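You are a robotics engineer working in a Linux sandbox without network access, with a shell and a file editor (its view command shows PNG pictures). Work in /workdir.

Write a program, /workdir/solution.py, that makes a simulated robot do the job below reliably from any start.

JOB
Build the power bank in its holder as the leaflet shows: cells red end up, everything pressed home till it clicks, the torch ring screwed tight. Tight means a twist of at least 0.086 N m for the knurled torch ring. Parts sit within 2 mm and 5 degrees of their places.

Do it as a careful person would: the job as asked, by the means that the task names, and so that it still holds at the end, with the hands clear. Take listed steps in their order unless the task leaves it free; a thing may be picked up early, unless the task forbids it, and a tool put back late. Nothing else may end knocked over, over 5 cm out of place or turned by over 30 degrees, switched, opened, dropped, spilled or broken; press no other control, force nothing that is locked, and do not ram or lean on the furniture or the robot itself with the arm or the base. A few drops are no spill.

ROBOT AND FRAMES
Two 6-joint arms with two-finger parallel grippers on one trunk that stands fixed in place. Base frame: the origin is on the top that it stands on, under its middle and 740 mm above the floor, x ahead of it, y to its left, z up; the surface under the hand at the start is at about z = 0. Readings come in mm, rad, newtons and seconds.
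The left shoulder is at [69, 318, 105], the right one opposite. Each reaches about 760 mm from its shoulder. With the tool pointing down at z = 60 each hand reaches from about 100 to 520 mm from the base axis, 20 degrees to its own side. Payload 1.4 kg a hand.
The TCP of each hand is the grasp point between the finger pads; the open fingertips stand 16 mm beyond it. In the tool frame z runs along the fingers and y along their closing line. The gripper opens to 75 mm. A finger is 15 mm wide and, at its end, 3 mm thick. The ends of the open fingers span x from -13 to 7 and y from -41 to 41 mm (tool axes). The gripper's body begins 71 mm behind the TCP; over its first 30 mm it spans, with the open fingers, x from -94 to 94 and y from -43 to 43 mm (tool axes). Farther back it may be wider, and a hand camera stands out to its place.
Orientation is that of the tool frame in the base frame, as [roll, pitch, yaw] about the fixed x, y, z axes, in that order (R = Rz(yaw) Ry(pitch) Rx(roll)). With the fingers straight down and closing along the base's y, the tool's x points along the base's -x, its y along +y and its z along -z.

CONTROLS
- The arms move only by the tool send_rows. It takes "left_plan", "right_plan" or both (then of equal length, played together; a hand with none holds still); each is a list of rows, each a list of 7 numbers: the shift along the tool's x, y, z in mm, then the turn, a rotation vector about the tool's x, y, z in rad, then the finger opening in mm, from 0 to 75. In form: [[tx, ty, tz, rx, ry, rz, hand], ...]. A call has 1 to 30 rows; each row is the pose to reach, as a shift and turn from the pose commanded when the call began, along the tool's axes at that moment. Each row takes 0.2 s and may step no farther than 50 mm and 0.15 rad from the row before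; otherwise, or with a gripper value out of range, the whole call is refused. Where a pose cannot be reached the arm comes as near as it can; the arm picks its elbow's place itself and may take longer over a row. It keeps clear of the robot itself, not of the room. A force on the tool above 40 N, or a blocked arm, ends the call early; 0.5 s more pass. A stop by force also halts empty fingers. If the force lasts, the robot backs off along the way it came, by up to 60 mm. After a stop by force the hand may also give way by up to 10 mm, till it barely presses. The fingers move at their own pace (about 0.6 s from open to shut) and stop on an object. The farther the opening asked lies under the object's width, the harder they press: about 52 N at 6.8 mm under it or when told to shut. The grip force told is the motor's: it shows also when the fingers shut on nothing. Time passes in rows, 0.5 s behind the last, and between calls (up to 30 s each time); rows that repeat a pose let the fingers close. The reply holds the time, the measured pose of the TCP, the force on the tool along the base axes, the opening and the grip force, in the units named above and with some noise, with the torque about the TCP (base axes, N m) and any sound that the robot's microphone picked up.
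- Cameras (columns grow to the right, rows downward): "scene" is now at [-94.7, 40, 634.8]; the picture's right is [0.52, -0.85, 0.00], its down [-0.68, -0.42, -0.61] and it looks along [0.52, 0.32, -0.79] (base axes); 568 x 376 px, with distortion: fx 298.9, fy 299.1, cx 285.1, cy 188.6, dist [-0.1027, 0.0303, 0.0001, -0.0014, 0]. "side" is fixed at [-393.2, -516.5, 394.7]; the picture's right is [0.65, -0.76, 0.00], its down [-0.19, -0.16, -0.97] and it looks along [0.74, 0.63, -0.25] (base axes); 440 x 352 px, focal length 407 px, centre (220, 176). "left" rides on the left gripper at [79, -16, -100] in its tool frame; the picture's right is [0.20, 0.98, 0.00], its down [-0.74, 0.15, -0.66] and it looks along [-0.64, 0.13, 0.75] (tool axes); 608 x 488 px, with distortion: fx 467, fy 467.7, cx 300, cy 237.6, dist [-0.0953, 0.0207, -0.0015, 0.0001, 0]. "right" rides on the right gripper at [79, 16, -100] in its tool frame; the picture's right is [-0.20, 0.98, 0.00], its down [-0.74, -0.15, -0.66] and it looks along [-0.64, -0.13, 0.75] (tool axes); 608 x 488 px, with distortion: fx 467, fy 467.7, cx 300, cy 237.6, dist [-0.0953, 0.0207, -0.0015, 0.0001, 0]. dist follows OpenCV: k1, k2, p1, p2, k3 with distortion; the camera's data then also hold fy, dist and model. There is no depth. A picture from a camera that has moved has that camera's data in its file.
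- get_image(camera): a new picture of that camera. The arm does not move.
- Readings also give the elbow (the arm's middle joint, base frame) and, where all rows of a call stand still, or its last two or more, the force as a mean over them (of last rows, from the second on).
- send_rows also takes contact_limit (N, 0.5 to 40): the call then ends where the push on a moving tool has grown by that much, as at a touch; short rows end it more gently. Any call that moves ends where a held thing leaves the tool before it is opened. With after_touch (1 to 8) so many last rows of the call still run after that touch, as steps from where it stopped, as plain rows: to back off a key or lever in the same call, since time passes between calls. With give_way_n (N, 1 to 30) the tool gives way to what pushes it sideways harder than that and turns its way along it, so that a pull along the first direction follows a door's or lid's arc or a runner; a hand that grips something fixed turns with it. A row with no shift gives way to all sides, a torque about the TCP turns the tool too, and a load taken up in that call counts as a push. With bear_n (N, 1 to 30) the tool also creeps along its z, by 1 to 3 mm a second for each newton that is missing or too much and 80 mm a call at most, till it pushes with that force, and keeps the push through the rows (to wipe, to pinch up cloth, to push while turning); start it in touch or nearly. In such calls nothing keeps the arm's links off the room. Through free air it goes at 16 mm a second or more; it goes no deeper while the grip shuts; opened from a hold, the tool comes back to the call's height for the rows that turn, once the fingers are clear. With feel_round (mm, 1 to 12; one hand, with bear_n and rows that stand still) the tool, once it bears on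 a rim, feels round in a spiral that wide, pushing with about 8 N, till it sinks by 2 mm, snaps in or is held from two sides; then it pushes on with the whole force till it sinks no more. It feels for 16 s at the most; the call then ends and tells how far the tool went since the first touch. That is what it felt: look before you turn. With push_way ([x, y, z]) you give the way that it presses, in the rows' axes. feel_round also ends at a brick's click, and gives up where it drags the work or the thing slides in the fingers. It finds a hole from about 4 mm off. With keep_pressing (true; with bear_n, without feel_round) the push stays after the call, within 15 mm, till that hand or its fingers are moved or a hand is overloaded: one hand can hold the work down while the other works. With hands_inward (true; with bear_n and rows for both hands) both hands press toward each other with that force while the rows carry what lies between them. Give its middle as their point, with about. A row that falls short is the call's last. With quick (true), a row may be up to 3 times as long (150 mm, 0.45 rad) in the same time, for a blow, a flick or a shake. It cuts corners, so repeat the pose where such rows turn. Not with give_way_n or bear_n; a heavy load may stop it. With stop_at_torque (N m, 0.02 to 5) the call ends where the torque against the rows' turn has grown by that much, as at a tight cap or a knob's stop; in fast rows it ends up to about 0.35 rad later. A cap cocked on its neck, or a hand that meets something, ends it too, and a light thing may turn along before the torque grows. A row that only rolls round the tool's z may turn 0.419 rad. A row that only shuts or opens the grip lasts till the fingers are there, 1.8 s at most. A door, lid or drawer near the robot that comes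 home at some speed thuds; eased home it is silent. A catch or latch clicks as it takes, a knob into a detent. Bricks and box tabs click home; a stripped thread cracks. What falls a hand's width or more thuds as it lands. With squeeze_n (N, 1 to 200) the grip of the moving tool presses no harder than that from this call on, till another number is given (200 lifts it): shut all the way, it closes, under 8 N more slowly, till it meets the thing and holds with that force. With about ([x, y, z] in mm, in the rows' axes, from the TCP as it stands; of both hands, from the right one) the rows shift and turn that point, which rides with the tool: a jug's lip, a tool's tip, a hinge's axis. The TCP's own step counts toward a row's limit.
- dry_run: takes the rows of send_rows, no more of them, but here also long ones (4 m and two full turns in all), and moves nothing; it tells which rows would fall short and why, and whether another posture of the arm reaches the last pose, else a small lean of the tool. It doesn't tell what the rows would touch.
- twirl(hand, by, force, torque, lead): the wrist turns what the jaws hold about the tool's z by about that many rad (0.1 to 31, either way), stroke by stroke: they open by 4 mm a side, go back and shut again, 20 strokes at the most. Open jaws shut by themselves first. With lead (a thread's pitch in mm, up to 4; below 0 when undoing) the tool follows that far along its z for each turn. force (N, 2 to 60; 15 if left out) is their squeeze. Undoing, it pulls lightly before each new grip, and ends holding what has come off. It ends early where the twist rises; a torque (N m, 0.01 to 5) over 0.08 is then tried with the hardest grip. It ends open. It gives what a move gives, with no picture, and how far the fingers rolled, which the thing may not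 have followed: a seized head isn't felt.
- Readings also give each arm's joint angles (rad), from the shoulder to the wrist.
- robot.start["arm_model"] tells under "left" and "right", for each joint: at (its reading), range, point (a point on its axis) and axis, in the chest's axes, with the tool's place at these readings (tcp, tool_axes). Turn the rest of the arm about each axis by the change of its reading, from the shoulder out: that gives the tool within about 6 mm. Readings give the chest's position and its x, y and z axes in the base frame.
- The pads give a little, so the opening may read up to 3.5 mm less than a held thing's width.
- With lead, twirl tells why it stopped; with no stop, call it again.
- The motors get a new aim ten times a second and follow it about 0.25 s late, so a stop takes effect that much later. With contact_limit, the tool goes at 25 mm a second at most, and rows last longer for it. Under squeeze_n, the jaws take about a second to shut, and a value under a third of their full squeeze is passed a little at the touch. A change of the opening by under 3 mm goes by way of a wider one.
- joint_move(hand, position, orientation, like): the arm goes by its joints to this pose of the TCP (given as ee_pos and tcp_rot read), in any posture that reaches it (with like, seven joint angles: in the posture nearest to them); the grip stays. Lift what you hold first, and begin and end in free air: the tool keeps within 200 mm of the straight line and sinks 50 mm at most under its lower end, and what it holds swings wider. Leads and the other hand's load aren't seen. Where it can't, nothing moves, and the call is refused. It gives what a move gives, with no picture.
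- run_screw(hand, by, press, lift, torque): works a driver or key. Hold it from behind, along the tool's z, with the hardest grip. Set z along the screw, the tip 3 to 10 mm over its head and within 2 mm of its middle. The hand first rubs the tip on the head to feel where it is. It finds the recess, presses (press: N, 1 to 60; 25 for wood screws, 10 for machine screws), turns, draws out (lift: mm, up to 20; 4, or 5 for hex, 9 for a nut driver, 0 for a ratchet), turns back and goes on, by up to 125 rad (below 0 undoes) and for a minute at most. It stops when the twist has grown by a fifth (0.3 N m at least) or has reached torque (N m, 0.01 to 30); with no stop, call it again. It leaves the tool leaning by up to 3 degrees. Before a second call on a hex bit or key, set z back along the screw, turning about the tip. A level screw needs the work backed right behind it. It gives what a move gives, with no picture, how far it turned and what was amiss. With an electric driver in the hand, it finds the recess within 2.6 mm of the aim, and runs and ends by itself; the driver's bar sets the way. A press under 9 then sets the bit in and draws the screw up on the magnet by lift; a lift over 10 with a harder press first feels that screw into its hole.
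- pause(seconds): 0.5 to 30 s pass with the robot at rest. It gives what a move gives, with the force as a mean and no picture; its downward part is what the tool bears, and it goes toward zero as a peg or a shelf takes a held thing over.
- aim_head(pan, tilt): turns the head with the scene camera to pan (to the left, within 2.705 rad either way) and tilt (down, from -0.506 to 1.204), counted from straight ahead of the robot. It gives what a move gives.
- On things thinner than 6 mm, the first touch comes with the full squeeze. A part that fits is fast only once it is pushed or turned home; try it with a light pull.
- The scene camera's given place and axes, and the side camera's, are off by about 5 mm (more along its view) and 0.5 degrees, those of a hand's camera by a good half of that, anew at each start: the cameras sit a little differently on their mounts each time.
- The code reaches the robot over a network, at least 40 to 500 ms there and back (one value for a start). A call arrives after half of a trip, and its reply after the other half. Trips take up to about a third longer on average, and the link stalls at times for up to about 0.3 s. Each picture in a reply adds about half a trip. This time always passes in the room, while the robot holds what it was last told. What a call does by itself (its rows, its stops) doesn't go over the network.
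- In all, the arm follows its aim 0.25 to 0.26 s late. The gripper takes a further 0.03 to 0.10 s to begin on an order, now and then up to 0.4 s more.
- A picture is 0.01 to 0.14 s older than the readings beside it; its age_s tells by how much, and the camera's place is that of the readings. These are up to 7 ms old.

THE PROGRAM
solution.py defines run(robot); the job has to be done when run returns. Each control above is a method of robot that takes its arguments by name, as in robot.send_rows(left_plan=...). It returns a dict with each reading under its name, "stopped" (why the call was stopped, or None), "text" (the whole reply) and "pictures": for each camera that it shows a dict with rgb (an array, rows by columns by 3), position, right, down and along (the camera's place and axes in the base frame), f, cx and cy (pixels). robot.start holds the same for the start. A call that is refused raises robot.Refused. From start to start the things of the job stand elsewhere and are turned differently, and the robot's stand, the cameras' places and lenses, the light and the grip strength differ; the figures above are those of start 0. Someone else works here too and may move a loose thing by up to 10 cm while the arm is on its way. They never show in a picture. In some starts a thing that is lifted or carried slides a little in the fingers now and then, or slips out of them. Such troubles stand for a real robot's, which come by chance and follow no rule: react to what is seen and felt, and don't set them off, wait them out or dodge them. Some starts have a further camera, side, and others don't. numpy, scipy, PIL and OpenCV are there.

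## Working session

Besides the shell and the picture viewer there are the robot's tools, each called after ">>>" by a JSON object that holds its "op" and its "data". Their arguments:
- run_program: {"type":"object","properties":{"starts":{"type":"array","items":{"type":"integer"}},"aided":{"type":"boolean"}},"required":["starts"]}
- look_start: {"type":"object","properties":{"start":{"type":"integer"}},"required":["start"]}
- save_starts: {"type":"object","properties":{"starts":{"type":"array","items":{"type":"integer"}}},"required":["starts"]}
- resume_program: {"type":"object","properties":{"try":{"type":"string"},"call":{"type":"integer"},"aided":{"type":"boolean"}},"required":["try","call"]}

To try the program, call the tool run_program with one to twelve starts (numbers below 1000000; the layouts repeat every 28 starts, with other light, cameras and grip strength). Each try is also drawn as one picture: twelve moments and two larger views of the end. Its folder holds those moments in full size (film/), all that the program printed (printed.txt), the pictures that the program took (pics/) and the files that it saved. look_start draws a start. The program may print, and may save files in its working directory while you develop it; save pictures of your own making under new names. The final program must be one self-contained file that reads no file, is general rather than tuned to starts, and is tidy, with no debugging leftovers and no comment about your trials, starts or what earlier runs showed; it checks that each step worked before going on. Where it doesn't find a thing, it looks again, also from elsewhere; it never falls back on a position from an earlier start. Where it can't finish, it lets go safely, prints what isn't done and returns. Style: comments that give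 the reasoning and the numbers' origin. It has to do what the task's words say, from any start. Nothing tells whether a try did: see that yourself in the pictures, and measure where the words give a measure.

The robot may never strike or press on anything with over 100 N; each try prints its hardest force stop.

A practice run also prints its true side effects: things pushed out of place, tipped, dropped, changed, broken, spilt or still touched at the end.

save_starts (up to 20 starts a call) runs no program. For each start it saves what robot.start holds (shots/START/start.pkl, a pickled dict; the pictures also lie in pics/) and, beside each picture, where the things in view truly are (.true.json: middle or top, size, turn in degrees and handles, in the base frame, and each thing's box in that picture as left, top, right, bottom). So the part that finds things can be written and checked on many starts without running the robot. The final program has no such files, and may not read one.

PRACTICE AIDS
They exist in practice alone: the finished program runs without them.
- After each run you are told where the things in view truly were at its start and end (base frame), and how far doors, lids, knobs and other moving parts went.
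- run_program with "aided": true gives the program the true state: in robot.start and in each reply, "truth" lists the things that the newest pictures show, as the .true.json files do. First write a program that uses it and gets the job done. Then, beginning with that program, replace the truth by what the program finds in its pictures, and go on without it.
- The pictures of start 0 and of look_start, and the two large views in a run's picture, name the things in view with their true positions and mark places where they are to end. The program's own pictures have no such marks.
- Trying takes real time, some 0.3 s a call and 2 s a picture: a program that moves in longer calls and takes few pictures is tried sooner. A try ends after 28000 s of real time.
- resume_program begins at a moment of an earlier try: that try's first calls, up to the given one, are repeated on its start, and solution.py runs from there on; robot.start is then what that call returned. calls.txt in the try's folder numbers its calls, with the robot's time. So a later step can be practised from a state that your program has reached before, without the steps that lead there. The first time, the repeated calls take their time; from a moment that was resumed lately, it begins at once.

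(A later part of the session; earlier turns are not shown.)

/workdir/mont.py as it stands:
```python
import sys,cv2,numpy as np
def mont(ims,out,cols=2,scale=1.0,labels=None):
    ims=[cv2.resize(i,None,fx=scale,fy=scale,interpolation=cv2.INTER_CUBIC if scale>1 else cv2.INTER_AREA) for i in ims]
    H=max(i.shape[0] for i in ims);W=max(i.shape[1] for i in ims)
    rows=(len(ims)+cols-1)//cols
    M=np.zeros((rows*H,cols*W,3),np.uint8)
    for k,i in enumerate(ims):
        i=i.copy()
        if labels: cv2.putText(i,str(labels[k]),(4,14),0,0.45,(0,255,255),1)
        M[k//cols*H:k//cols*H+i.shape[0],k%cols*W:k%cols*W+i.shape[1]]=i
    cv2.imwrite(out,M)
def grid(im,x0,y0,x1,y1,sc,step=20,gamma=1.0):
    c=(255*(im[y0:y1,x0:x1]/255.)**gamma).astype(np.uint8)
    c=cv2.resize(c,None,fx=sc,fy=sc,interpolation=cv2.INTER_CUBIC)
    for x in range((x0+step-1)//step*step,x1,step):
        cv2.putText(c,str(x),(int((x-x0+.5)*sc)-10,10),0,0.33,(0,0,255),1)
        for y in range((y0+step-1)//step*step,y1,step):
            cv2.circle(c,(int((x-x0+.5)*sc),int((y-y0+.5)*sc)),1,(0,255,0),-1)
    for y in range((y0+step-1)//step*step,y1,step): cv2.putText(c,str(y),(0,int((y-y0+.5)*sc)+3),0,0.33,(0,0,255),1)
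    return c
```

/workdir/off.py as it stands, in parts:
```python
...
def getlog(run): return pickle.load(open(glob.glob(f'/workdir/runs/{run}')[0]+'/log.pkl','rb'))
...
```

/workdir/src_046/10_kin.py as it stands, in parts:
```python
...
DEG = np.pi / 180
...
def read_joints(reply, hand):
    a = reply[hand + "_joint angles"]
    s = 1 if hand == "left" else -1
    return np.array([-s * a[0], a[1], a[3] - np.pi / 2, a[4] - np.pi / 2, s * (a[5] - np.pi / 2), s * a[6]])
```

```bash
cd /workdir; for r in runs/046_start90 runs/046_start93 runs/046_start87 runs/046_start88 runs/046_start84; do echo == $r; awk '/=== .*sleeve/{p=1} /=== .*(cover|top)/{p=0} p' $r/log.txt | grep -v "lined\|fix\|inspect\|grip " | cut -c1-170; done; cat off.py | head -50
```

```text
== runs/046_start90
=== sleeve t 928.4 call 541
 close 1.0 57 [ 0.32  0.    0.1  -0.29 -0.72 -0.09]
 at [-0.24 -0.69  0.2   0.17  0.04 -0.04]
 held 1.0 88 [ 1.36 -0.15 -0.35 -0.15  0.13 -0.01] 52.5
 held 0.93 86 [ 0.98  0.14 -6.56  0.1  -1.25 -0.05] 52.5
 held 0.93 86 [ 0.35 -0.02 -0.04 -0.    0.05  0.02] 52.5
 entered [-0.6   0.33 -3.84  0.35  0.6   0.07] False
 held 0.98 42 [-0.18  0.08 -0.04  0.06  0.09  0.01] 52.5
   # 576 send_rows {'heard': 'snap, pop'}
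 entered [ 1.03 -0.79 -4.29  0.05 -0.08 -0.1 ] False
 pushed 14 [ 0.54 -0.43  0.35  0.04 -0.06 -0.13] False
 pushed 21.0 [ 0.49 -0.3   0.13  0.08 -0.05 -0.13] False
 pressed [-0.46 -0.72 93.81] to [-1.09  0.45 93.58] False
 pressed [-1.26  1.6  95.07] to [-0.83  1.35 93.47] False
 measure sleeve 0.9 [-0.03 -0.02 -0.48 -0.02  1.34  0.05] []
== runs/046_start93
=== sleeve t 909.9 call 541
 make way sleeve
 close 1.0 57 [-3.43 -0.82  5.74  1.38 -0.88 -0.44]
 at [ 0.85 -0.87  0.24  0.    0.1   0.09]
 held 0.96 44 [ 1.41 -1.   -0.41 -0.63  0.33 -0.29] 52.4
 held 0.86 42 [ 0.95  0.5  -2.29  0.22 -0.66  0.2 ] 52.4
  down [-0.2  -1.01  1.33]
  down [-0.25 -0.61  4.25]
 put down [-0.59 -0.81  1.29 -0.33  0.1  -0.3 ] [194.34 389.42   0.     0.     0.    90.  ] []
 close 1.0 57 [ 0.25  1.31 -0.13  0.74 -1.05 -0.2 ]
 at [ 0.52 -0.28 -0.41  0.03  0.21 -0.08]
 held 0.87 79 [ 0.36  0.2  -0.03  0.24  0.01  0.03] 52.4
 held 0.89 82 [ 0.09 -0.02 -0.04 -0.02  0.02 -0.01] 52.4
 held 0.87 78 [-0.04  0.03  0.01  0.03 -0.07 -0.05] 52.4
 entered [-0.22  0.71 -3.56  1.01  0.1   0.14] False
 held 0.97 31 [-0.08 -0.01 -0.02 -0.03  0.07  0.01] 52.4
 entered [-0.05  0.06 -3.53  0.71  0.16  0.07] False
   # 600 send_rows {'heard': 'snap, pop'}
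 pushed 14 [-0.23 -0.72 -0.17  0.48  0.19 -0.02] False
 pushed 21.0 [-0.6  -0.72  0.02  0.43  0.28 -0.03] False
 pressed [ 0.94 -0.97 93.18] to [ 0.73 -0.65 93.19] False
 pressed [ 0.61  0.43 93.01] to [ 0.21  0.58 93.03] False
 measure sleeve 0.81 [ 0.14 -1.01 -0.46 -0.22  1.05  0.11] []
== runs/046_start87
=== sleeve t 855.2 call 522
 make way sleeve
 close 0.97 60 [ 1.47  1.06  0.21  1.3  -0.81  0.12]
 at [ 0.12  0.77  0.22  0.11  0.15 -0.23]
 held 0.94 47 [ 0.54 -0.12 -0.76 -1.   -0.85  0.69] 52.4
 held 0.88 46 [-0.54 -0.07  0.39 -0.14  0.4   0.13] 52.4
  down [1.97 1.25 0.  ]
  down [1.78 0.81 3.18]
  down [2.4  0.15 5.84]
 put down [ 0.95 -3.41  0.05 -0.23 -0.42 -0.83] [193.21 386.73   0.     0.     0.    90.  ] []
 close 1.0 57 [ 0.16  0.77 -0.    0.66 -0.86 -0.24]
 at [-0.32  0.92  0.54 -0.21  0.19  0.16]
 held 0.86 74 [ 0.38  0.07 -0.2   0.17 -0.    0.22] 52.5
 held 0.66 57 [-0.03 -0.02  0.01 -0.   -0.05  0.01] 52.5
 held 0.91 78 [ 0.03  0.01 -0.04 -0.02 -0.09 -0.08] 52.5
 entered [-0.7   1.42 -3.38  1.19  0.23 -0.08] False
 held 1.0 27 [ 0.08  0.24 -0.02  0.18 -0.06 -0.02] 52.5
 entered [-0.15  0.63 -3.42  0.88  0.32 -0.26] False
   # 579 send_rows {'heard': 'snap, pop'}
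 pushed 14 [-0.3   0.65  0.29  0.75  0.31 -0.24] False
 pushed 21.0 [-0.22  0.55  0.58  0.65  0.32 -0.33] False
 pressed [-0.6  -0.45 94.22] to [ 0.09  0.1  93.36] False
 pressed [-0.44 -0.31 93.69] to [-0.18 -0.15 93.66] False
 measure sleeve 0.81 [-1.09 -2.07  0.02 -1.17  1.06 -0.17] []
 pressed [-0.04 -0.7  93.06] to [ 0.21 -1.15 92.88] False
 pressed [ 0.   -0.75 93.64] to [ 0.99 -0.84 92.84] False
 measure sleeve 0.82 [-1.22 -2.06  0.19 -1.13  1.18 -0.1 ] []
== runs/046_start88
=== sleeve t 811.7 call 509
 make way sleeve
 close 0.81 43 [ 1.28  0.37  0.56  0.25 -1.38  1.84]
 at [-0.31 -0.34  0.16  0.05 -0.05 -0.17]
 held 0.71 42 [-1.35  0.21 -2.18  0.26  4.51  0.56] 1.3
 held 0.8 49 [ 0.64  0.05  0.17 -0.08  0.29 -0.25] 1.3
  down [ 0.38 -0.85  0.86]
  down [ 0.83 -0.5   3.31]
  down [ 0.75 -0.38  6.18]
 put down [ 0.34  2.21  0.19  0.54 -0.09 -0.11] [216.3 351.9   0.   -0.   -0.  -90. ] []
 close 1.0 57 [-0.07  1.76  0.25  0.84 -1.29  0.08]
 at [-0.14  0.64  0.25 -0.08  0.06  0.1 ]
 held 0.79 67 [ 0.38  0.14 -0.29  0.18 -0.08  0.01] 52.2
 held 0.67 56 [ 0.06  0.01 -0.02  0.02  0.01 -0.  ] 52.2
 held 0.94 82 [ 0.04 -0.01  0.01 -0.03 -0.08 -0.05] 52.2
 entered [ 0.42  0.1  -3.78  0.69  0.17 -0.04] False
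 held 1.0 26 [ 0.03 -0.06  0.07 -0.06 -0.02  0.04] 52.2
 entered [-0.49  0.84 -3.28  0.54 -0.17 -0.22] False
   # 573 send_rows {'heard': 'snap'}
 pushed 14 [-1.19  0.6   0.23  0.32 -0.04 -0.34] True
 measure sleeve 0.81 [-1.2  -1.72  0.53 -1.24  1.14  0.07] []
 pressed [ 0.21 -0.36 93.63] to [ 1.31 -0.35 93.06] True
 measure sleeve 0.83 [-1.24 -1.62  0.48 -1.11  1.31  0.08] []
== runs/046_start84
=== sleeve t 905.8 call 534
 make way sleeve
 close 0.8 55 [-0.39  0.97 -0.67 -0.75  1.4   0.38]
 at [ 0.05 -0.35 -0.36 -0.56 -0.18 -0.24]
 held 0.91 78 [-0.69 -0.95  4.54 -1.25  0.08 -0.11] 52.3
 held 0.8 70 [-0.07  0.09  0.    0.06 -0.06 -0.01] 52.3
  down [-0.17 -0.66 -0.15]
  down [ 0.08 -1.26  2.61]
  down [ 0.35 -1.05  5.6 ]
 put down [-1.4   0.08 -0.31  0.16  0.16 -0.14] [195.84 368.96   0.     0.     0.    90.  ] []
 close 1.0 58 [-1.11  0.82  0.27 -0.02 -0.6  -0.18]
 at [ 0.48  1.2   0.38 -0.23  0.23 -0.17]
 held 0.8 70 [ 0.79 -0.14 -0.12 -0.16 -0.15 -0.1 ] 52.3
 held 0.79 71 [ 0.32 -0.   -0.05  0.01  0.26  0.01] 52.3
 held 0.97 86 [-0.24 -0.01  0.06 -0.04 -0.33 -0.05] 52.3
 entered [-0.28  0.66 -4.94  0.91 -0.08 -0.03] False
 held 0.77 24 [-0.07 -0.08  0.03 -0.05  0.04  0.02] 52.3
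 entered [ 0.03 -0.27 -3.08  0.48 -0.01  0.25] False
   # 595 send_rows {'heard': 'snap'}
 pushed 14 [-0.16 -0.16  0.79  0.36  0.    0.2 ] True
 measure sleeve 0.78 [-1.05 -2.34 -0.07 -1.51  1.11  0.3 ] []
 pressed [-0.89 -0.27 93.44] to [ 0.1  -0.08 92.9 ] True
 measure sleeve 0.81 [-1.13 -2.12  0.13 -1.38  1.16  0.34] []
import glob
for _f in sorted(glob.glob('/workdir/'+__import__('os').environ.get('SRC','src')+'/*.py'))+['/workdir/dev/base.py']: exec(compile(open(_f).read(),_f,'exec'))
from mont import *
from scipy.optimize import least_squares
log=print
def getlog(run): return pickle.load(open(glob.glob(f'/workdir/runs/{run}')[0]+'/log.pkl','rb'))
def topic(v):
    p=Picture.__new__(Picture);p.rgb=v['rgb'] if 'rgb' in v else cv2.imdecode(v['jpg'],1)[:,:,::-1].copy();p.height,p.width=p.rgb.shape[:2];p.focal,p.centre,p.dist,p.pose=v['focal'],v['centre'],v['dist'],v['pose']
    p.smooth=cv2.GaussianBlur(p.rgb.astype(np.float32),(0,0),0.7);p.clear=(np.unpackbits(v['clear']).reshape(p.height,p.width) if 'rgb' in v else cv2.imdecode(v['clear'],0))>0;p.v=v;return p
def pics(run,tag=None): return [topic(v) for v in getlog(run)[1] if tag is None or v['tag'].startswith(tag)]
def draw(p,shape,T,fit=None,sc=2,size=None,crop=True):
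    uv=p.project(apply(T,shape(inv(T)[:3,3])[:,:3]))
    lo=np.clip(uv.min(0)-15,0,[p.width-10,p.height-10]);hi=np.clip(uv.max(0)+15,lo+10,[p.width,p.height])
    if not crop: lo=np.zeros(2);hi=np.array([p.width,p.height])
    if size: sc=size/(hi-lo).max()
    im=p.rgb[:,:,::-1].copy();im[~p.clear]=im[~p.clear]*0.7+[40,0,0]
    im=cv2.resize(im,None,fx=sc,fy=sc,interpolation=cv2.INTER_CUBIC)
    for u in uv: cv2.circle(im,tuple(np.rint(((u+.5)*sc-.5)*16).astype(int).tolist()),16,(255,0,255),-1,cv2.LINE_AA,4)
    if fit is not None and fit.count:
        for u in p.project(apply(T,fit.points)): cv2.circle(im,tuple(np.rint(((u+.5)*sc-.5)*16).astype(int).tolist()),16,(0,255,255),-1,cv2.LINE_AA,4)
    lo=lo*sc;hi=hi*sc
    return im[int(lo[1]):int(hi[1]),int(lo[0]):int(hi[0])][::-1,::-1].copy()
_s=open('/workdir/shapes_dev.py').read();exec(_s[_s.index('def shapefit'):])

class Mock:
    """kinematic stand-in for checking the code's flow"""
    Refused=ValueError
    def __init__(s,n=0):
        s.start=pickle.load(open(f'/workdir/shots/{n}/start.pkl','rb'));s.r={k:v for k,v in s.start.items() if k not in('pictures','arm_model','text')};s.n=0;s.rows=0
    def put(s,h,T,like=None):
        q=least_squares(lambda q:to_vec(inv(T)@tool_at(h,q))*[1,1,1,200,200,200],read_joints(s.r,h)).x;g=1 if h=='left' else -1
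        if (q<JOINT_LOW).any() or (q>JOINT_HIGH).any(): print('LIMIT',q/DEG)
        s.r[h+'_ee_pos']=T[:3,3];s.r[h+'_tcp_rot']=Rotation.from_matrix(T[:3,:3]).as_euler('xyz');s.r[h+'_joint angles']=[-g*q[0],q[1],0,q[2]+np.pi/2,q[3]+np.pi/2,g*q[4]+np.pi/2,g*q[5]]
    def joint_move(s,hand,position,orientation,like):
        s.put(hand,read_pose({'a_ee_pos':position,'a_tcp_rot':orientation},'a'));return dict(s.r,stopped=None)
    def send_rows(s,**k):
        h='left' if 'left_plan' in k else 'right';T=P=read_pose(s.r,h)
        for r in k[h+'_plan']:
            U=T@from_vec(r);v=to_vec(inv(P)@U);P=U;s.rows+=1
            if np.linalg.norm(v[:3])>50 or np.linalg.norm(v[3:])>.15: print('REFUSED',v)
            s.put(h,U)
        return dict(s.r,stopped=None)
    def get_image(s,camera): return {'pictures':s.start['pictures']}
    def aim_head(s,**k): return {}
    def dry_run(s,**k): return {}
def bench(H,cls=None):
    b=(cls or Bench)(Rec(Mock()))
    for arm in b.arms: arm.learn_aim(15);b.lenses[arm]=arm.look()
    b.calibration=Calibration([a.model for a in b.arms],H);b.arms.sort(key=lambda a:a.outward(H)[1]);return b
```

```bash
cd /workdir; ls runs/046_start90; grep -l "pop" runs/*/log.txt | while read f; do echo == $f; grep -n "===\|pop" $f | grep -B1 "pop" | grep -v "^--" | cut -c1-120; done; echo; awk '/=== .*(cover|top)/{p=1} p' runs/046_start87/log.txt | grep -v "lined\|fix\|inspect\|grip \|turned" | cut -c1-150 | head -60
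```

```text
calls.txt
film
film.png
log.pkl
log.txt
pics
printed.txt
solution.py
things.pkl
== runs/030_start38/log.txt
172:=== cell t 645.8 call 363
192:   # 510 send_rows {'heard': 'pop'}
== runs/032_start38/log.txt
30:=== grey cell spacer t 197.4 call 117
43:   # 139 send_rows {'heard': 'pop'}
== runs/033_start44/log.txt
155:=== cell t 645.5 call 351
162:   # 368 send_rows {'heard': 'pop'}
== runs/044_start73/log.txt
269:=== sleeve t 767.5 call 507
286:   # 541 send_rows {'heard': 'snap, pop'}
== runs/044_start74/log.txt
413:=== board t 1197.5 call 737
432:   # 770 send_rows {'heard': 'pop'}
436:=== sleeve t 1257.8 call 774
542:   # 1014 send_rows {'heard': 'pop'}
605:   # 1150 send_rows {'heard': 'snap, pop'}
== runs/045_start58/log.txt
111:=== grey cell spacer t 440.6 call 243
123:   # 266 send_rows {'heard': 'pop'}
== runs/045_start76/log.txt
38:=== grey cell spacer t 234.2 call 137
51:   # 159 send_rows {'heard': 'pop'}
== runs/046_start87/log.txt
286:=== sleeve t 855.2 call 522
316:   # 579 send_rows {'heard': 'snap, pop'}
== runs/046_start90/log.txt
279:=== sleeve t 928.4 call 541
297:   # 576 send_rows {'heard': 'snap, pop'}
== runs/046_start93/log.txt
273:=== sleeve t 909.9 call 541
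305:   # 600 send_rows {'heard': 'snap, pop'}

=== cover t 1005.0 call 605
 pressed [ 9.53 -0.82 89.25] to [11.22  0.57 87.66] False
 pressed [-10.86   0.74  90.13] to [-9.4   1.95 87.72] False
 close 0.97 114 [ 2.8  -1.38 -0.66 -0.36 -0.6  -0.25]
 at [-0.42  0.67  0.1   0.23  0.25 -0.09]
 held 1.0 101 [-0.98 -0.05  0.26 -0.08  0.18 -0.03] 52.1
 held 0.92 94 [-0.05  0.09  0.06  0.61  0.01  0.22] 52.1
 held 0.97 98 [ 0.05 -0.09  0.   -0.35 -0.01 -0.16] 52.1
 entered [-0.43  0.24 -1.15  0.09  0.47 -0.18] False
 MISSED
 held 0.91 92 [-0.72 -0.28  0.67 -0.32  0.33  0.24] 52.1
 entered [-0.77 -0.42 -2.14  0.26  0.29 -0.24] False
   # 648 send_rows {'heard': 'snap'}
 pushed 16 [-1.48 -0.98  0.65 -0.29  0.4  -0.4 ] False
 pushed 24.0 [-1.88 -0.5   0.81 -0.48  0.47 -0.46] False
 pressed [  0.18  -0.02 106.48] to [  0.83  -0.13 105.91] False
 pressed [ -1.14   0.82 107.15] to [  0.15   1.26 106.06] False
 measure cover 0.9 [-0.39 -0.75  0.01 -0.26  0.5  -0.48] []
=== reflector t 1106.4 call 663
 close 0.87 62 [ 0.31 -1.51  2.5  -0.13 -0.43  0.06]
  down [0.28 1.47 5.78]
 table 0.6156954137917161 2.5163656281386046
 at [-0.45 -0.77  0.86  0.17 -0.06 -0.37]
 held 0.85 35 [ 1.82  0.07  0.01 -0.01 -0.06 -0.  ] 17.9
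 held 0.78 32 [ 0.01  0.01  0.   -0.   -0.06  0.  ] 17.9
 held 0.8 33 [ 0.    0.01  0.   -0.   -0.04  0.  ] 17.9
 entered [ 0.57 -0.26  0.16 -0.42  0.41 -0.39] False
 MISSED
 held 0.8 33 [ 0.23  0.02  0.   -0.   -0.04  0.  ] 17.9
 entered [-0.01 -0.03 -0.11 -0.29  0.36 -0.14] False
 MISSED
 held 0.78 32 [-0.15 -0.    0.   -0.   -0.03  0.  ] 17.9
 entered [ 0.44  0.49 -0.11 -0.2   0.17 -0.17] False
 MISSED
 held 0.8 33 [-0.11 -0.03  0.   -0.   -0.02 -0.  ] 17.9
 entered [ 0.34 -0.14  0.25 -0.12 -0.24 -0.38] False
 MISSED
 held 0.8 33 [ 0.35  0.03  0.   -0.01 -0.02 -0.  ] 17.9
 entered [-0.48 -0.63 -0.43 -0.44  0.59 -0.02] False
 MISSED
 held 0.8 33 [-0.55 -0.02  0.    0.   -0.02  0.  ] 17.9
 entered [-0.16  0.42  0.23 -0.85 -0.3   0.03] False
 MISSED
 held 0.81 34 [ 0.29  0.05  0.    0.   -0.02 -0.  ] 17.9
 entered [ 0.14  0.14 -0.08 -0.23 -0.18 -0.15] False
 MISSED
 held 0.83 35 [-0.09  0.    0.    0.01 -0.02 -0.  ] 17.9
 entered [-0.39 -0.16 -0.07  0.15 -0.07 -0.31] False
 MISSED
 held 0.83 34 [-0.08 -0.04  0.    0.   -0.01  0.  ] 17.9
 entered [ 1.59 -0.17 -2.63 -0.3   0.23 -0.15] False
 measure reflector 0.91 [ 0.51 -0.54  0.    0.01  0.    0.  ] []
=== torch ring t 1265.0 call 754
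 close 0.9 65 [-1.38  0.77  2.26  0.11 -0.22 -0.02]
 at [-0.45 -0.06  0.83  0.05  0.07 -0.1 ]
 held 0.91 53 [ 1.1   0.02 -0.41 -0.05  0.9   0.01] 31.4
 held 0.96 55 [-0.45 -0.18  1.09 -0.15 -0.15 -0.01] 31.4
 held 0.95 54 [ 0.03  0.08  0.3   0.37 -0.54 -0.05] 31.4
   # 776 send_rows {'heard': 'snap'}
 entered [-0.59 -0.89 -1.66  0.84 -0.48 -0.28] False
```

```bash
cd /workdir; f(){ echo == $1; sed -n "$2p" runs/$1/log.txt | grep -v "lined\|fix\|inspect\|grip \|turned\|held" | cut -c1-150; }; f 045_start58 115,135; f 045_start76 44,62; f 033_start44 158,175;  f 044_start74 425,436; f 044_start74 598,625; f 044_start73 284,296; cat > t33.py <<'E'
from off import *
for run,n in(('046_start90',576),('046_start93',600),('046_start87',579),('046_start87',776),('044_start73',541),('046_start88',573),('046_start84',595)):
    L=getlog(run)[0];print(run)
    for l in L:
        if n-2<=l[0]<=n+1 and l[1]=='send_rows':
            r=l[3];h='left' if r['left_ee_pos'][2]<r['right_ee_pos'][2] else 'right'
            print(' ',l[0],r['clock'],r[h+'_ee_pos'],r[h+'_tcp_rot'],r[h+'_ft_force'],r[h+'_grip_width'],r.get('heard'))
E
python t33.py
```

```text
== 045_start58
 at [ 0.2   1.1   0.31 -0.02 -0.18 -0.42]
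   # 265 send_rows {'heard': 'snap'}
 entered [-0.14 -0.35 -4.33  0.75  0.03  0.2 ] True
   # 266 send_rows {'heard': 'pop'}
TROUBLE made up [('persist', 2334), ('put_in', 2446), ('put_in', 2245), ('set_in', 2426)]
 measure grey cell spacer 0.91 [-0.51  0.49  1.75 -0.08  0.3  -0.05] [([314.0, 330.0, 19.0], -90.0, 0)]
   # 274 send_rows {'heard': 'snap'}
 pressed [10.94  0.32 22.96] to [10.91 -0.31 22.41] True
 measure grey cell spacer 0.99 [-0.71  0.2   1.01  0.06  0.45  0.02] [([315.0, 330.0, 18.0], -90.0, 0)]
=== cell t 493.8 call 277
 close 1.0 56 [ 0.23 -0.55 -0.2  -0.07 -0.12  0.  ]
== 045_start76
 entered [ 0.22  0.15 -3.16  0.38  0.12  0.01] False
   # 158 send_rows {'heard': 'snap'}
 pushed 12 [ 0.72 -0.2  -0.23  0.39  0.05  0.15] True
   # 159 send_rows {'heard': 'pop'}
TROUBLE made up [('persist', 2334), ('put_in', 2446), ('put_in', 2245), ('set_in', 2426)]
 measure grey cell spacer 0.99 [-0.61 -0.02  0.46  0.09  0.36 -0.1 ] [([315.0, -70.0, 18.0], 90.0, 0)]
   # 166 send_rows {'heard': 'snap'}
 pressed [ 9.59 -0.52 22.85] to [ 9.68 -0.52 23.1 ] True
 measure grey cell spacer 0.99 [-0.69  0.04  0.82  0.14  0.4  -0.12] [([315.0, -70.0, 18.0], 90.0, 0)]
=== cell t 288.3 call 170
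== 033_start44
 close 1.0 56 [ 0.3   0.24 -0.44  0.05 -0.07 -0.01]
 at [ 0.72 -0.16  0.75 -0.26  0.15 -0.29]
   # 368 send_rows {'heard': 'pop'}
 entered [-22.36 -15.29   8.52  -3.52   5.27  -0.4 ] False
 MISSED
 entered [-19.8  -11.71   8.06  -2.83   4.31  -0.58] False
 MISSED
== 044_start74
 tilted 1.0769778132791465 -1.0557405846572863
   # 769 send_rows {'heard': 'snap'}
 entered [-0.27 -0.55 -3.62 -0.08  0.03 -0.01] True
   # 770 send_rows {'heard': 'pop'}
 pushed 14 [-0.35 -0.09 -1.3   0.03 -0.06 -0.07] True
 measure board 0.88 [ 0.04  0.16 -0.81 -1.57 -0.72 -0.05] []
=== sleeve t 1257.8 call 774
== 044_start74
 entered [-1.24  1.41 -3.76  0.63  0.34  0.11] False
   # 1149 send_rows {'heard': 'snap'}
 entered [ 1.7   2.55  0.6   0.38 -0.29  0.16] True
   # 1150 send_rows {'heard': 'snap, pop'}
 pushed 14 [ 1.63 -0.48 -0.93 -0.39 -0.28 -0.  ] True
 measure sleeve 0.83 [-1.05 -0.26 -0.72 -0.57  1.6   0.24] []
=== cover t 1902.5 call 1154
 close 0.93 110 [ 0.3  -0.27 -0.23  0.5  -0.02 -0.02]
 at [-0.21  1.33  0.39 -0.15 -0.13 -0.24]
 entered [-0.64  0.18 -2.72  0.43  0.78 -0.03] False
   # 1176 send_rows {'heard': 'snap'}
 pushed 16 [ 0.69  0.12 -0.5   0.51  0.5  -0.03] True
== 044_start73
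 entered [ 0.07 -0.03 -3.23 -0.29 -0.17 -0.18] False
   # 541 send_rows {'heard': 'snap, pop'}
 pushed 14 [-0.51  0.39  0.6  -0.12  0.06  0.  ] True
 measure sleeve 0.72 [-0.9  -0.38  0.35 -0.38  0.06 -0.26] []
=== cover t 826.1 call 545
 close 0.93 110 [ 2.31 -2.93 -0.86 -0.03 -0.29 -0.23]
 at [ 0.84 -0.76 -0.34  0.13  0.19 -0.12]
046_start90
  574 990.2 [316.1, -76.3, 80.1] [3.122, 0.166, -1.559] [-0.8, -0.3, -0.8] 52.5 None
  575 992.0 [315.8, -74.8, 74.5] [3.114, 0.159, -1.557] [2.8, 1.7, 1.6] 52.5 None
  576 994.8 [316.3, -75.0, 72.4] [3.114, 0.161, -1.559] [0.4, 0.6, 0.9] 52.5 snap, pop
  577 997.5 [316.5, -75.2, 72.3] [3.115, 0.161, -1.56] [1.3, 2.4, -0.3] 52.5 None
046_start93
  598 1023.3 [317.7, 329.3, 75.7] [-3.105, -0.033, -1.532] [0.2, -0.5, -1.3] 52.4 None
  599 1025.2 [317.5, 329.4, 67.4] [-3.137, -0.042, -1.529] [-3.1, -1.2, -1.4] 52.4 None
  600 1027.9 [318.1, 329.8, 65.8] [-3.133, -0.041, -1.529] [-1.0, -0.9, 2.0] 52.4 snap, pop
  601 1030.6 [318.2, 329.3, 66.2] [-3.131, -0.042, -1.531] [-0.7, -0.8, 1.5] 52.4 None
046_start87
  577 955.5 [315.5, 320.4, 72.7] [3.09, -0.051, -1.604] [0.6, -0.3, 0.4] 52.5 None
  578 957.5 [314.8, 320.0, 65.5] [3.057, -0.061, -1.604] [-1.3, 1.1, 0.4] 52.5 None
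  579 960.2 [314.8, 319.3, 64.1] [3.06, -0.059, -1.605] [-1.7, 1.7, 0.0] 52.5 snap, pop
  580 963.0 [314.9, 320.6, 64.5] [3.061, -0.059, -1.602] [2.6, 1.1, 1.4] 52.5 None
046_start87
  774 1295.5 [318.0, 316.8, 128.5] [3.077, -0.178, -1.068] [-0.6, 0.2, -0.6] 31.4 None
  775 1297.3 [317.2, 316.2, 128.6] [3.073, -0.178, -1.068] [-0.3, 0.7, -0.4] 31.4 None
  776 1299.2 [319.1, 316.5, 121.6] [3.042, -0.176, -1.065] [-1.2, 0.0, 1.4] 31.4 snap
  777 1302.0 [319.0, 316.5, 121.4] [3.044, -0.174, -1.064] [0.9, 1.2, 1.8] 31.4 None
044_start73
  539 817.6 [312.6, 436.7, 74.3] [3.098, -0.169, 1.646] [-1.1, -0.2, -0.6] 52.4 None
  540 819.2 [312.5, 436.5, 67.0] [3.122, -0.165, 1.642] [-3.9, -0.7, -0.3] 52.4 None
  541 821.8 [312.7, 437.2, 66.0] [3.119, -0.168, 1.648] [-2.2, -1.6, 0.6] 52.4 snap, pop
  542 822.8 [312.8, 436.5, 65.3] [3.12, -0.166, 1.646] [-2.6, -0.7, -0.4] 65.1 None
046_start88
  571 920.0 [314.0, 325.3, 71.4] [3.121, 0.002, -1.613] [-1.6, -0.8, -1.4] 52.2 None
  572 922.0 [313.0, 325.2, 64.4] [3.093, -0.007, -1.614] [2.7, 0.9, 1.6] 52.2 None
  573 924.7 [312.8, 326.0, 63.3] [3.096, -0.007, -1.611] [0.6, 0.5, 2.5] 52.2 snap
  574 925.9 [313.0, 325.7, 63.2] [3.096, -0.005, -1.613] [-0.9, 0.3, 0.3] 65.4 None
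046_start84
  594 1041.5 [319.3, 329.8, 66.5] [3.124, -0.035, -1.513] [-0.5, 0.5, 1.5] 52.3 None
  595 1044.2 [319.4, 330.1, 65.4] [3.128, -0.033, -1.515] [1.0, 0.3, 2.8] 52.3 snap
  596 1045.3 [319.4, 330.1, 65.3] [3.128, -0.033, -1.515] [0.7, 1.0, 1.3] 65.5 None
```

```bash
cd /workdir; grep -n "Kind(" -A1 src/30_parts.py | cut -c1-200 | head -40; grep -n "class Kind" -A22 src/30_parts.py; awk '/=== .*red/{p=1} p' runs/046_start94/log.txt | head -24 | cut -c1-170; for r in runs/046*; do awk '/=== .*(red|blue)/{p=1} /=== .*(board|grey)/{p=0} p' $r/log.txt | grep " at \|held" | awk '/ at /{printf "%s | ", $0; getline; print}' | cut -c1-130| head -2; done
```

```text
173:BLUE_PLATE = Kind("blue contact plate", blue_edges, (107, 44, 2), -2, (12, 0))  # on a block of the tray, or on the table
174:GREY_SPACER = Kind("grey cell spacer", grey_edges, (107, 44, 10), 5.7)
175:CELL = Kind("cell", cell_edges, (18, 18, 65), 58.5, (4, 0), 10, held_cell_edges)  # in a rack, or on the table
176:LYING_CELL = Kind("lying cell", None, (65, 18, 18), 2.5, count=0)  # found by its colours
177:ORANGE_SPACER = Kind("orange cell spacer", orange_edges, (107, 44, 10), 2.5)
178:RED_PLATE = Kind("red contact plate", red_edges, (100, 38, 2), -2, (12, 0))
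179:BOARD = Kind("board", board_edges, (98, 36, 7), 1.5, (3,))  # on anything
180:SLEEVE = Kind("sleeve", sleeve_edges, (116, 53, 80), 35, held_edges=held_sleeve_edges)
181:COVER = Kind("cover", cover_edges, (116, 53, 11), 6)
182:REFLECTOR = Kind("reflector", reflector_edges, (20, 20, 10), 4.5)
183:RING = Kind("torch ring", ring_edges, (32, 32, 12), 3.5)
184:RACK = Kind("rack", rack_edges, (200, 31, 18), count=2)
185-KINDS = (BLUE_PLATE, ORANGE_SPACER, RED_PLATE, BOARD, SLEEVE, GREY_SPACER, COVER, RACK, CELL, LYING_CELL, RING, REFLECTOR)
154:class Kind:
155-    """A kind of thing: its edges, its size, how high over its underside the fingertips take it,
156-    the heights at which it may rest, how many of it the job has, and its edges when it is held."""
157-
158-    def __init__(self, name, edges, size, tip=None, rests=(0,), count=1, held_edges=None):
159-        self.name, self.edges, self.held_edges, self.size = name, edges, held_edges or edges, np.array(size, float)
160-        self.tip, self.rests, self.count = tip, rests, count
161-        self.round = size[0] == size[1]
162-        self.period = 15 if self.round else 180 if edges else 360  # a turn (degrees) that leaves it the same
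163-        self.offsets = around(1.4, int(edges is reflector_edges))  # where fits begin: the two sides of a thin rim look alike
164-        if self.round:
165-            self.corners = np.vstack([circle(0, 0, z, size[0] / 2, ANY, 12)[:, :3] for z in (0, size[2])])
166-        else:
167-            self.corners = np.array([(x, y, z) for x in np.linspace(-0.5, 0.5, 7) for y in (-0.5, 0, 0.5) for z in (0, 1)]) * size
168-        if edges:
169-            every = np.unique(np.vstack([edges(np.array([x, y, 300.0])) for x in (-150, 150) for y in (-150, 150)]).round(3), axis=0)
170-            self.template = every[every[:, 5] == 0][::max(1, len(every) // 90)]  # the level edges, as seen from all sides
171-
172-
173-BLUE_PLATE = Kind("blue contact plate", blue_edges, (107, 44, 2), -2, (12, 0))  # on a block of the tray, or on the table
174-GREY_SPACER = Kind("grey cell spacer", grey_edges, (107, 44, 10), 5.7)
175-CELL = Kind("cell", cell_edges, (18, 18, 65), 58.5, (4, 0), 10, held_cell_edges)  # in a rack, or on the table
176-LYING_CELL = Kind("lying cell", None, (65, 18, 18), 2.5, count=0)  # found by its colours
=== red contact plate t 752.8 call 459
 inspect True [400.32 588.57  12.53  -0.21   0.81  85.23] moved [-1.35  0.57 -2.24] things 8
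 grip 1.6 left [  1.48   0.    -1.22   0.   -10.     0.  ] 54.0 q [ 41.78  43.   -23.78 -26.02   5.8   45.17]
 close 0.96 126 [-1.27 -1.19  0.1   0.18 -0.18 -0.26]
 lined 0 [ 0.88  0.3  -0.23]
 lined 0 [ 0.84  0.54 -0.19]
 lined 0 [ 1.07  0.52 -0.06]
 lined 0 [0.81 0.27 0.03]
 at [-0.54  0.92 -2.34 -0.08  0.13  0.12]
TROUBLE the fingers missed the red contact plate [('persist', 2337), ('put_in', 2242), ('fetch', 1979), ('take', 1882), ('pick', 1781)]
 inspect True [411.86 594.08   2.76   3.64   2.53  86.37] moved [10.46  6.87 -9.87] things 8
 grip 4.7 left [  1.48   0.     1.08   0.   -10.     0.  ] 54.0 q [ 40.02  49.04 -32.82 -20.98   9.54  47.77]
 close 0.95 122 [-5.69 -0.69  8.5  14.6   0.97 -0.25]
TROUBLE a pose is out of reach [('persist', 2337), ('put_in', 2242), ('fetch', 1979), ('take', 1882), ('pick', 1764), ('joints', 797)]
 inspect True [411.18 589.89  11.7   14.67  14.12  85.58] moved [-1.6   1.65  0.57] things 8
 grip 7.4 left [-11.12   0.    -0.4    0.   -20.     0.  ] 54.0 q [ 32.27  54.   -41.38  -9.99  25.92  53.68]
 close 0.99 142 [-0.24  0.14 -1.89  0.27  0.07  0.11]
 lined 1 [0.13 0.49 0.28]
 lined 0 [0.11 0.43 0.36]
 lined 0 [-0.1   0.36  0.27]
 lined 0 [0.48 0.75 0.28]
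  down [0.25 0.2  4.08]
 at [-1.42  0.22 -2.85 -0.13 -0.21  0.33]
TROUBLE the fingers missed the red contact plate [('persist', 2337), ('put_in', 2242), ('fetch', 1979), ('take', 1882), ('pick', 1781)]
 at [-0.73  0.27 -0.25 -0.01  0.02 -0.03] |  held 0.98 166 [ 0.39  0.03 -0.21  0.82 -0.23 -0.06] 42.2
 at [-0.81 -0.72 -0.27  0.21  0.13 -0.29] |  held 0.98 120 [ 2.92 -0.07 -0.39  0.12 -0.11  0.14] 37.0
 at [ 0.5   0.83  0.78 -0.27  0.06 -0.31] |  held 0.97 167 [ 2.07 -0.03 -0.04 -0.23  0.08  0.05] 42.6
 at [ 1.24  0.33  0.63 -0.07  0.22  0.06] |  held 0.99 121 [ 1.36 -0.06 -0.43 -0.21 -0.19  0.17] 37.3
 at [-0.57 -0.37 -0.6  -0.4  -0.45 -0.03] |  held 0.99 159 [-0.5  -0.04 -0.03 -0.94 -0.09 -0.1 ] 42.2
 at [ 1.1  -0.31  1.17  0.12  0.15  0.08] |  held 0.99 121 [ 0.88 -0.08 -0.19 -0.29 -0.54  0.11] 36.8
 at [ 0.29  0.63  0.43 -0.22  0.23  0.02] |  held 0.98 161 [ 1.64 -0.02 -0.11 -1.   -0.04  0.35] 42.6
 at [-0.27  0.81 -0.03 -0.29  0.05  0.07] |  held 0.98 120 [ 1.06 -0.06 -0.09 -0.74 -0.2   0.24] 36.8
 at [ 2.88  3.04  0.72 -0.25  0.31  0.1 ] |  held 0.99 168 [ 0.01 -0.   -0.48 -0.66  0.09  0.02] 42.3
 at [ 0.12 -0.24  0.91 -0.15  0.13 -0.21] |  held 0.99 122 [ 1.51 -0.09  0.92 -0.85 -0.27 -0.08] 36.6
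 at [ 0.88 -1.04 -0.14  0.03  0.06 -0.01] |  held 0.99 168 [ 1.09  0.1   0.52 -1.25 -0.08  0.3 ] 42.1
 at [ 0.53  0.52 -0.56 -0.06  0.12 -0.01] |  held 1.0 123 [ 0.54 -0.02  0.35  2.29 -0.14 -0.12] 36.8
 at [-0.82 -0.33 -0.25  0.3  -0.01 -0.09] |  held 0.99 159 [ 0.89 -0.04  0.01 -0.61 -0.2  -0.04] 42.3
 at [ 0.07  0.18 -0.48  0.24 -0.2   0.06] |  held 1.0 122 [ 0.94 -0.1  -0.39 -0.45 -0.39  0.17] 36.6
 at [-0.55  0.7  -0.25 -0.07  0.15 -0.03] |  held 0.98 159 [ 0.27  0.03 -0.18  0.07 -0.18 -0.  ] 42.4
 at [ 0.3   0.4  -0.2   0.1   0.08  0.23] |  held 1.0 121 [ 0.22 -0.06  0.33 -0.78 -0.44  0.07] 36.6
 at [-0.11 -0.23 -0.14 -0.26 -0.4   0.26] |  held 0.98 160 [-0.31 -0.03 -0.   -0.73  0.15  0.33] 42.6
 at [-0.54  0.92 -2.34 -0.08  0.13  0.12] |  at [-1.42  0.22 -2.85 -0.13 -0.21  0.33]
 at [-0.83  0.03 -0.44  0.08 -0.37  0.1 ] |  held 1.0 162 [ 0.6  -0.04 -0.46  0.26  0.07  0.29] 42.5
 at [-0.14  0.28  0.84 -0.46 -0.29  0.03] |  held 0.99 121 [-0.32 -0.04 -0.13  0.64 -0.17 -0.22] 36.9
 at [ 1.25  1.06  0.52 -0.4   0.28  0.13] |  held 0.99 172 [ 1.6  -0.03  0.59 -1.03 -0.07  0.35] 42.2
 at [ 0.04 -1.11  0.58 -0.04  0.05 -0.08] |  held 0.96 118 [ 0.22 -0.09 -0.19 -0.77 -0.2   0.02] 36.7
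 at [-0.25  1.06 -0.59 -0.11 -0.1  -0.09] |  held 0.96 164 [ 0.41  0.02 -0.63  0.4  -0.05 -0.  ] 42.1
 at [-0.29  0.59 -0.43  0.06  0.27 -0.35] |  held 0.98 122 [ 0.47 -0.07 -0.53  0.19  0.07 -0.2 ] 36.9
```

```bash
cd /workdir; cat t23.py; python t23.py 046 torch refl 2>&1 | cut -c1-900; grep -n "def ring_edges" -A14 src/30_parts.py;  grep -n "def cover_edges" -A14 src/30_parts.py; grep -n "def held_ring" -A10 src/30_parts.py
```

```text
import re,glob,sys
for kind in sys.argv[2:]:
  print('==',kind)
  for f in sorted(sum([glob.glob(f'runs/{r}*/log.txt') for r in sys.argv[1].split(',')],[])):
    t=open(f).read()
    m=re.search(r'=== '+kind+r'.*?(?====|\Z)',t,re.S)
    if not m: continue
    out=[]
    ls=m.group(0).split('\n')
    for i,l in enumerate(ls):
        if l.startswith(' entered'):
            v=[float(x) for x in re.findall(r'-?\d+\.\d*',l)]
            miss=ls[i+1].startswith(' MISSED')
            out.append(f"{v[0]:.1f},{v[1]:.1f}" + f"({v[2]:.1f})" if miss else f"<{v[0]:.1f},{v[1]:.1f},{v[2]:.1f}>")
        if l.startswith('TROUBLE'): out.append('T')
    print(f[5:-8],' '.join(out))
== torch
046_start100 <-0.3,-0.2,-3.0>
046_start84 <-0.2,-1.1,-3.1>
046_start87 <-0.6,-0.9,-1.7>
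046_start88 <0.5,-0.3,-3.3>
046_start89 <-0.6,2.1,-3.3>
046_start90 <0.1,0.3,-2.4>
046_start91 <-0.2,-0.9,-3.0>
046_start93 <-0.9,0.5,-2.8>
046_start96 -0.4,-0.3(1.1) 0.1,-0.0(0.7) -0.9,-0.2(1.2) -0.1,0.0(0.8) 0.2,-0.5(0.8) -0.0,-0.4(1.0) 0.0,-0.7(1.2) -0.1,-0.2(0.9) 0.3,-0.6(1.0) -0.9,0.2(0.8) 0.6,0.2(1.0) -1.5,0.3(1.2) T -0.7,-0.4(1.2) -0.8,-0.3(1.0) -0.0,-0.8(0.6) -0.8,-0.8(0.9) -0.4,-0.4(1.2) 0.3,-0.3(0.6) -0.3,-0.8(0.9) 0.0,0.3(0.9) 0.9,0.2(1.0) -1.3,0.1(0.8) -0.2,-0.4(1.2) 0.0,-0.2(1.3) T -0.2,-0.3(1.3) 0.1,-0.3(1.0) -0.7,-0.5(1.1) -0.1,-0.8(1.5) -0.1,-0.2(1.4) -0.2,-0.7(1.4) -0.6,-0.4(1.3) 0.2,-0.0(1.5) -0.0,0.1(1.1) 0.2,-0.2(1.2) -1.9,0.2(1.0) 0.7,0.1(1.2) T 0.1,-0.6(0.7) -0.6,-1.0(0.8) -0.5,-1.1(1.2) <-0.5,-0.9,-2.0>
046_start99 <-0.3,-0.1,-2.7>
== refl
046_start100 <0.1,0.2,-4.0>
046_start84 <-0.3,0.2,-2.6>
046_start87 0.6,-0.3(0.2) -0.0,-0.0(-0.1) 0.4,0.5(-0.1) 0.3,-0.1(0.2) -0.5,-0.6(-0.4) -0.2,0.4(0.2) 0.1,0.1(-0.1) -0.4,-0.2(-0.1) <1.6,-0.2,-2.6>
046_start88 <0.2,-0.8,-3.2>
046_start89 <0.1,0.3,-2.6>
046_start90 -0.9,0.2(-0.0) <0.5,-0.5,-3.2>
046_start91 <-0.2,0.5,-5.4>
046_start93 <-0.1,-0.6,-2.4>
046_start96 <0.1,0.3,-3.1>
046_start97 T T T T T T T T T T
046_start99 <0.2,-0.2,-3.1>
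124:def ring_edges(eye):
125-    toward = np.arctan2(eye[1], eye[0])
126-    return np.vstack([circle(0, 0, 12, 15.7, 1.5 * RED, 24, toward + np.pi, 3.0), circle(0, 0, 0, 15.7, 1.5 * RED, 20, toward, 2.4),
127-                      circle(0, 0, 12, 8.8, -1.5 * RED, 20, toward, 3.4)] + can_sides(eye, 15.7, 1, 11, 1.5 * RED, 4))
128-
129-
130-def cell_top_edges(eye):
131-    """The white disc in its thin green rim, whose colour is lost from afar."""
132-    return circle(0, 0, 64, 7.42, -2.5 * GREEN + BRIGHT * (np.linalg.norm(eye) > 280), 32)
133-
134-
135-def cell_edges(eye):
136-    """The top and the red band. The glossy sides mirror the room, so they only serve to tell a cell from afar."""
137-    toward, edges = np.arctan2(eye[1], eye[0]), [cell_top_edges(eye)]
138-    if np.hypot(*eye[:2]) > 9 + 0.25 * (eye[2] - 64):
102:def cover_edges(eye):
103-    """The outline, the windows for the sockets and the neck's bore."""
104-    windows = [edge for x in (-40.1, 40.1) for edge in rectangle(x, 0, 10.6, 8.5, 15.9, ANY, 3)]
105-    return np.vstack(box_outline(eye, 116, 52.75, 6.6, 10.6, 5, ANY) + windows + [circle(0, 0, 18, 10.06, -3 * BRIGHT, 32)])
106-
107-
108-def reflector_edges(eye):
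109-    """Both sides of the rim; the rest mirrors the room. From afar the rim is bright, and the lens blurs it to some 3 pixels.
110-    Near by it may mirror the dark hand, and the hole for the lamp shows through it."""
111-    if np.linalg.norm(eye) > 190:
112-        half = max(0.7, np.linalg.norm(eye) / 330)
113-        return np.vstack([circle(0, 0, 10, 9.32 + half, 4 * BRIGHT, 32), circle(0, 0, 10, 9.32 - half, -4 * BRIGHT, 32)])
114-    hole = circle(0, 0, 2, 2.9, ANY, 16)
115-    mouth = hole[:, :2] + (eye[:2] - hole[:, :2]) * 8 / (eye[2] - 2)
116-    return np.vstack([circle(0, 0, 10, 9.85, ANY, 32), circle(0, 0, 10, 8.8, ANY, 32), hole[np.hypot(*mouth.T) < 8.6]])
```

```bash
cd /workdir; cat > t34.py <<'E'
from off import *
for run,a,b in(('046_start94',463,478),):
    L=getlog(run)[0];print(run)
    for l in L:
        if a<=l[0]<=b and l[1]=='send_rows':
            r=l[3];h='left'
            f=r.get('follow')
            print(' ',l[0],r['clock'],r[h+'_ee_pos'],r[h+'_ft_force'],r[h+'_grip_width'],read_joints(r,h)/DEG, '' if f is None else ('short',(f[0]-f[1])/DEG,'lead',f[3]/DEG))
E
python t34.py | cut -c1-260; sed -n 14,60p <(awk '/=== .*red/{p=1} p' runs/046_start94/log.txt) | grep -v lined | cut -c1-130
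```

```text
046_start94
  466 761.5 [405.1, 589.2, 39.4] [1.6, 2.0, 0.8] 54.2 [ 41.83  43.72 -27.09 -22.91   5.68  45.09] ('short', array([ 0.09, -0.92,  0.6 , -0.2 ,  0.14,  0.05]), 'lead', array([ 0.45,  0.74,  0.52, -0.76,  0.15, -0.57]))
  468 763.4 [404.9, 585.7, 24.7] [1.8, 2.3, -0.7] 54.2 [ 41.42  43.49 -23.48 -26.12   6.03  45.32] ('short', array([-0.1 , -0.5 , -0.27,  0.03,  0.1 , -0.14]), 'lead', array([-0.43, -0.84,  0.89, -0.89,  0.45,  0.35]))
  469 764.2 [404.9, 585.7, 24.8] [3.0, 3.2, 0.0] 54.2 [ 41.42  43.37 -23.48 -26.12   6.03  45.32] 
  470 765.8 [404.3, 586.7, 28.7] [8.3, 7.1, 1.5] 54.2 [ 41.6   42.91 -23.42 -26.12   5.91  45.32] ('short', array([ 0.  , -0.1 , -0.05,  0.05,  0.07,  0.02]), 'lead', array([ 0.01, -1.17,  0.07, -0.08, -0.07, -0.13]))
  471 766.7 [404.1, 586.6, 28.5] [5.8, 4.2, 0.3] 54.2 [ 41.6   42.91 -23.42 -26.12   5.91  45.32] 
  472 768.3 [404.7, 587.5, 30.8] [2.8, 2.2, -0.1] 54.2 [ 41.6   42.91 -23.88 -25.71   5.91  45.21] ('short', array([ 0.  , -0.13,  0.51, -0.43,  0.02,  0.14]), 'lead', array([ 0.01, -1.2 ,  0.07, -0.08, -0.07, -0.13]))
  473 769.1 [404.7, 587.5, 30.9] [2.6, 1.7, 0.4] 54.2 [ 41.6   42.91 -23.88 -25.71   5.91  45.21] 
  474 770.8 [404.9, 587.3, 30.8] [2.2, 1.9, 0.9] 54.2 [ 41.6   42.91 -23.88 -25.71   5.91  45.09] ('short', array([0.  , 0.15, 0.  , 0.09, 0.01, 0.09]), 'lead', array([ 0.01,  0.38,  0.07, -0.08, -0.07, -0.13]))
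  475 771.6 [404.8, 587.3, 30.6] [0.4, 0.0, 0.4] 54.2 [ 41.6   42.91 -23.88 -25.71   5.91  45.09] 
  476 773.3 [404.9, 587.5, 32.0] [1.1, 1.9, 1.4] 54.2 [ 41.6   42.97 -24.28 -25.43   6.03  44.98] ('short', array([ 0.  ,  0.1 ,  0.39, -0.4 , -0.11,  0.08]), 'lead', array([ 0.01,  0.44,  0.08, -0.08, -0.07, -0.13]))
  477 774.5 [414.4, 589.5, 41.8] [0.2, -0.8, 2.6] 1.1 [ 41.48  42.11 -25.03 -26.4    4.48  45.38] 
  478 775.7 [410.0, 588.1, 35.2] [-0.1, 0.2, 2.1] 53.8 [ 41.48  42.8  -24.68 -25.89   5.11  44.98] 
TROUBLE a pose is out of reach [('persist', 2337), ('put_in', 2242), ('fetch', 1979), ('take', 1882), ('pick', 1764), ('joints', 7
 inspect True [411.18 589.89  11.7   14.67  14.12  85.58] moved [-1.6   1.65  0.57] things 8
 grip 7.4 left [-11.12   0.    -0.4    0.   -20.     0.  ] 54.0 q [ 32.27  54.   -41.38  -9.99  25.92  53.68]
 close 0.99 142 [-0.24  0.14 -1.89  0.27  0.07  0.11]
  down [0.25 0.2  4.08]
 at [-1.42  0.22 -2.85 -0.13 -0.21  0.33]
TROUBLE the fingers missed the red contact plate [('persist', 2337), ('put_in', 2242), ('fetch', 1979), ('take', 1882), ('pick', 1
 inspect True [412.01 588.79  11.69  14.37  13.95  85.01] moved [ 1.58 -0.89  1.73] things 8
 grip 13.6 left [-11.12   0.    -0.4    0.   -20.     0.  ] 54.0 q [ 32.18  53.5  -40.53 -10.72  25.64  53.12]
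 close 0.99 142 [ 0.69  0.83 -2.09  0.26  0.15  0.18]
  down [0.17 0.01 5.09]
 at [-1.14  0.18 -3.15 -0.1  -0.11  0.04]
TROUBLE the fingers missed the red contact plate [('persist', 2337), ('put_in', 2242), ('fetch', 1979), ('take', 1882), ('pick', 1
 inspect True [411.53 588.74  10.97  14.76  14.04  84.66] moved [ 0.91 -0.83  1.02] things 8
 grip 19.6 left [-11.12   0.    -0.4    0.   -20.     0.  ] 54.0 q [ 32.08  53.45 -40.19 -10.94  25.95  52.86]
 close 1.0 144 [ 1.62  0.27 -1.38 -0.13  0.24  0.26]
  down [0.2  0.06 4.94]
 at [-2.95 -0.5  -3.08 -0.44 -0.2   0.27]
TROUBLE the fingers missed the red contact plate [('persist', 2337), ('put_in', 2242), ('fetch', 1979), ('take', 1882), ('pick', 1
 inspect True [411.98 588.98  11.17  14.61  13.91  84.74] moved [ 1.01 -1.43  1.44] things 8
 grip 25.7 left [-11.12   0.    -0.4    0.   -20.     0.  ] 54.0 q [ 32.12  53.42 -40.23 -11.02  25.84  52.89]
 close 0.98 141 [ 2.31  0.28 -0.92 -0.08  0.06  0.41]
  down [0.36 0.16 3.16]
  down [0.38 0.26 5.66]
 at [-2.2  -1.   -2.71 -0.27  0.01  0.47]
TROUBLE the fingers missed the red contact plate [('persist', 2337), ('put_in', 2242), ('fetch', 1979), ('take', 1882), ('pick', 1
end 589 calls 1391 s, cpu 82
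```

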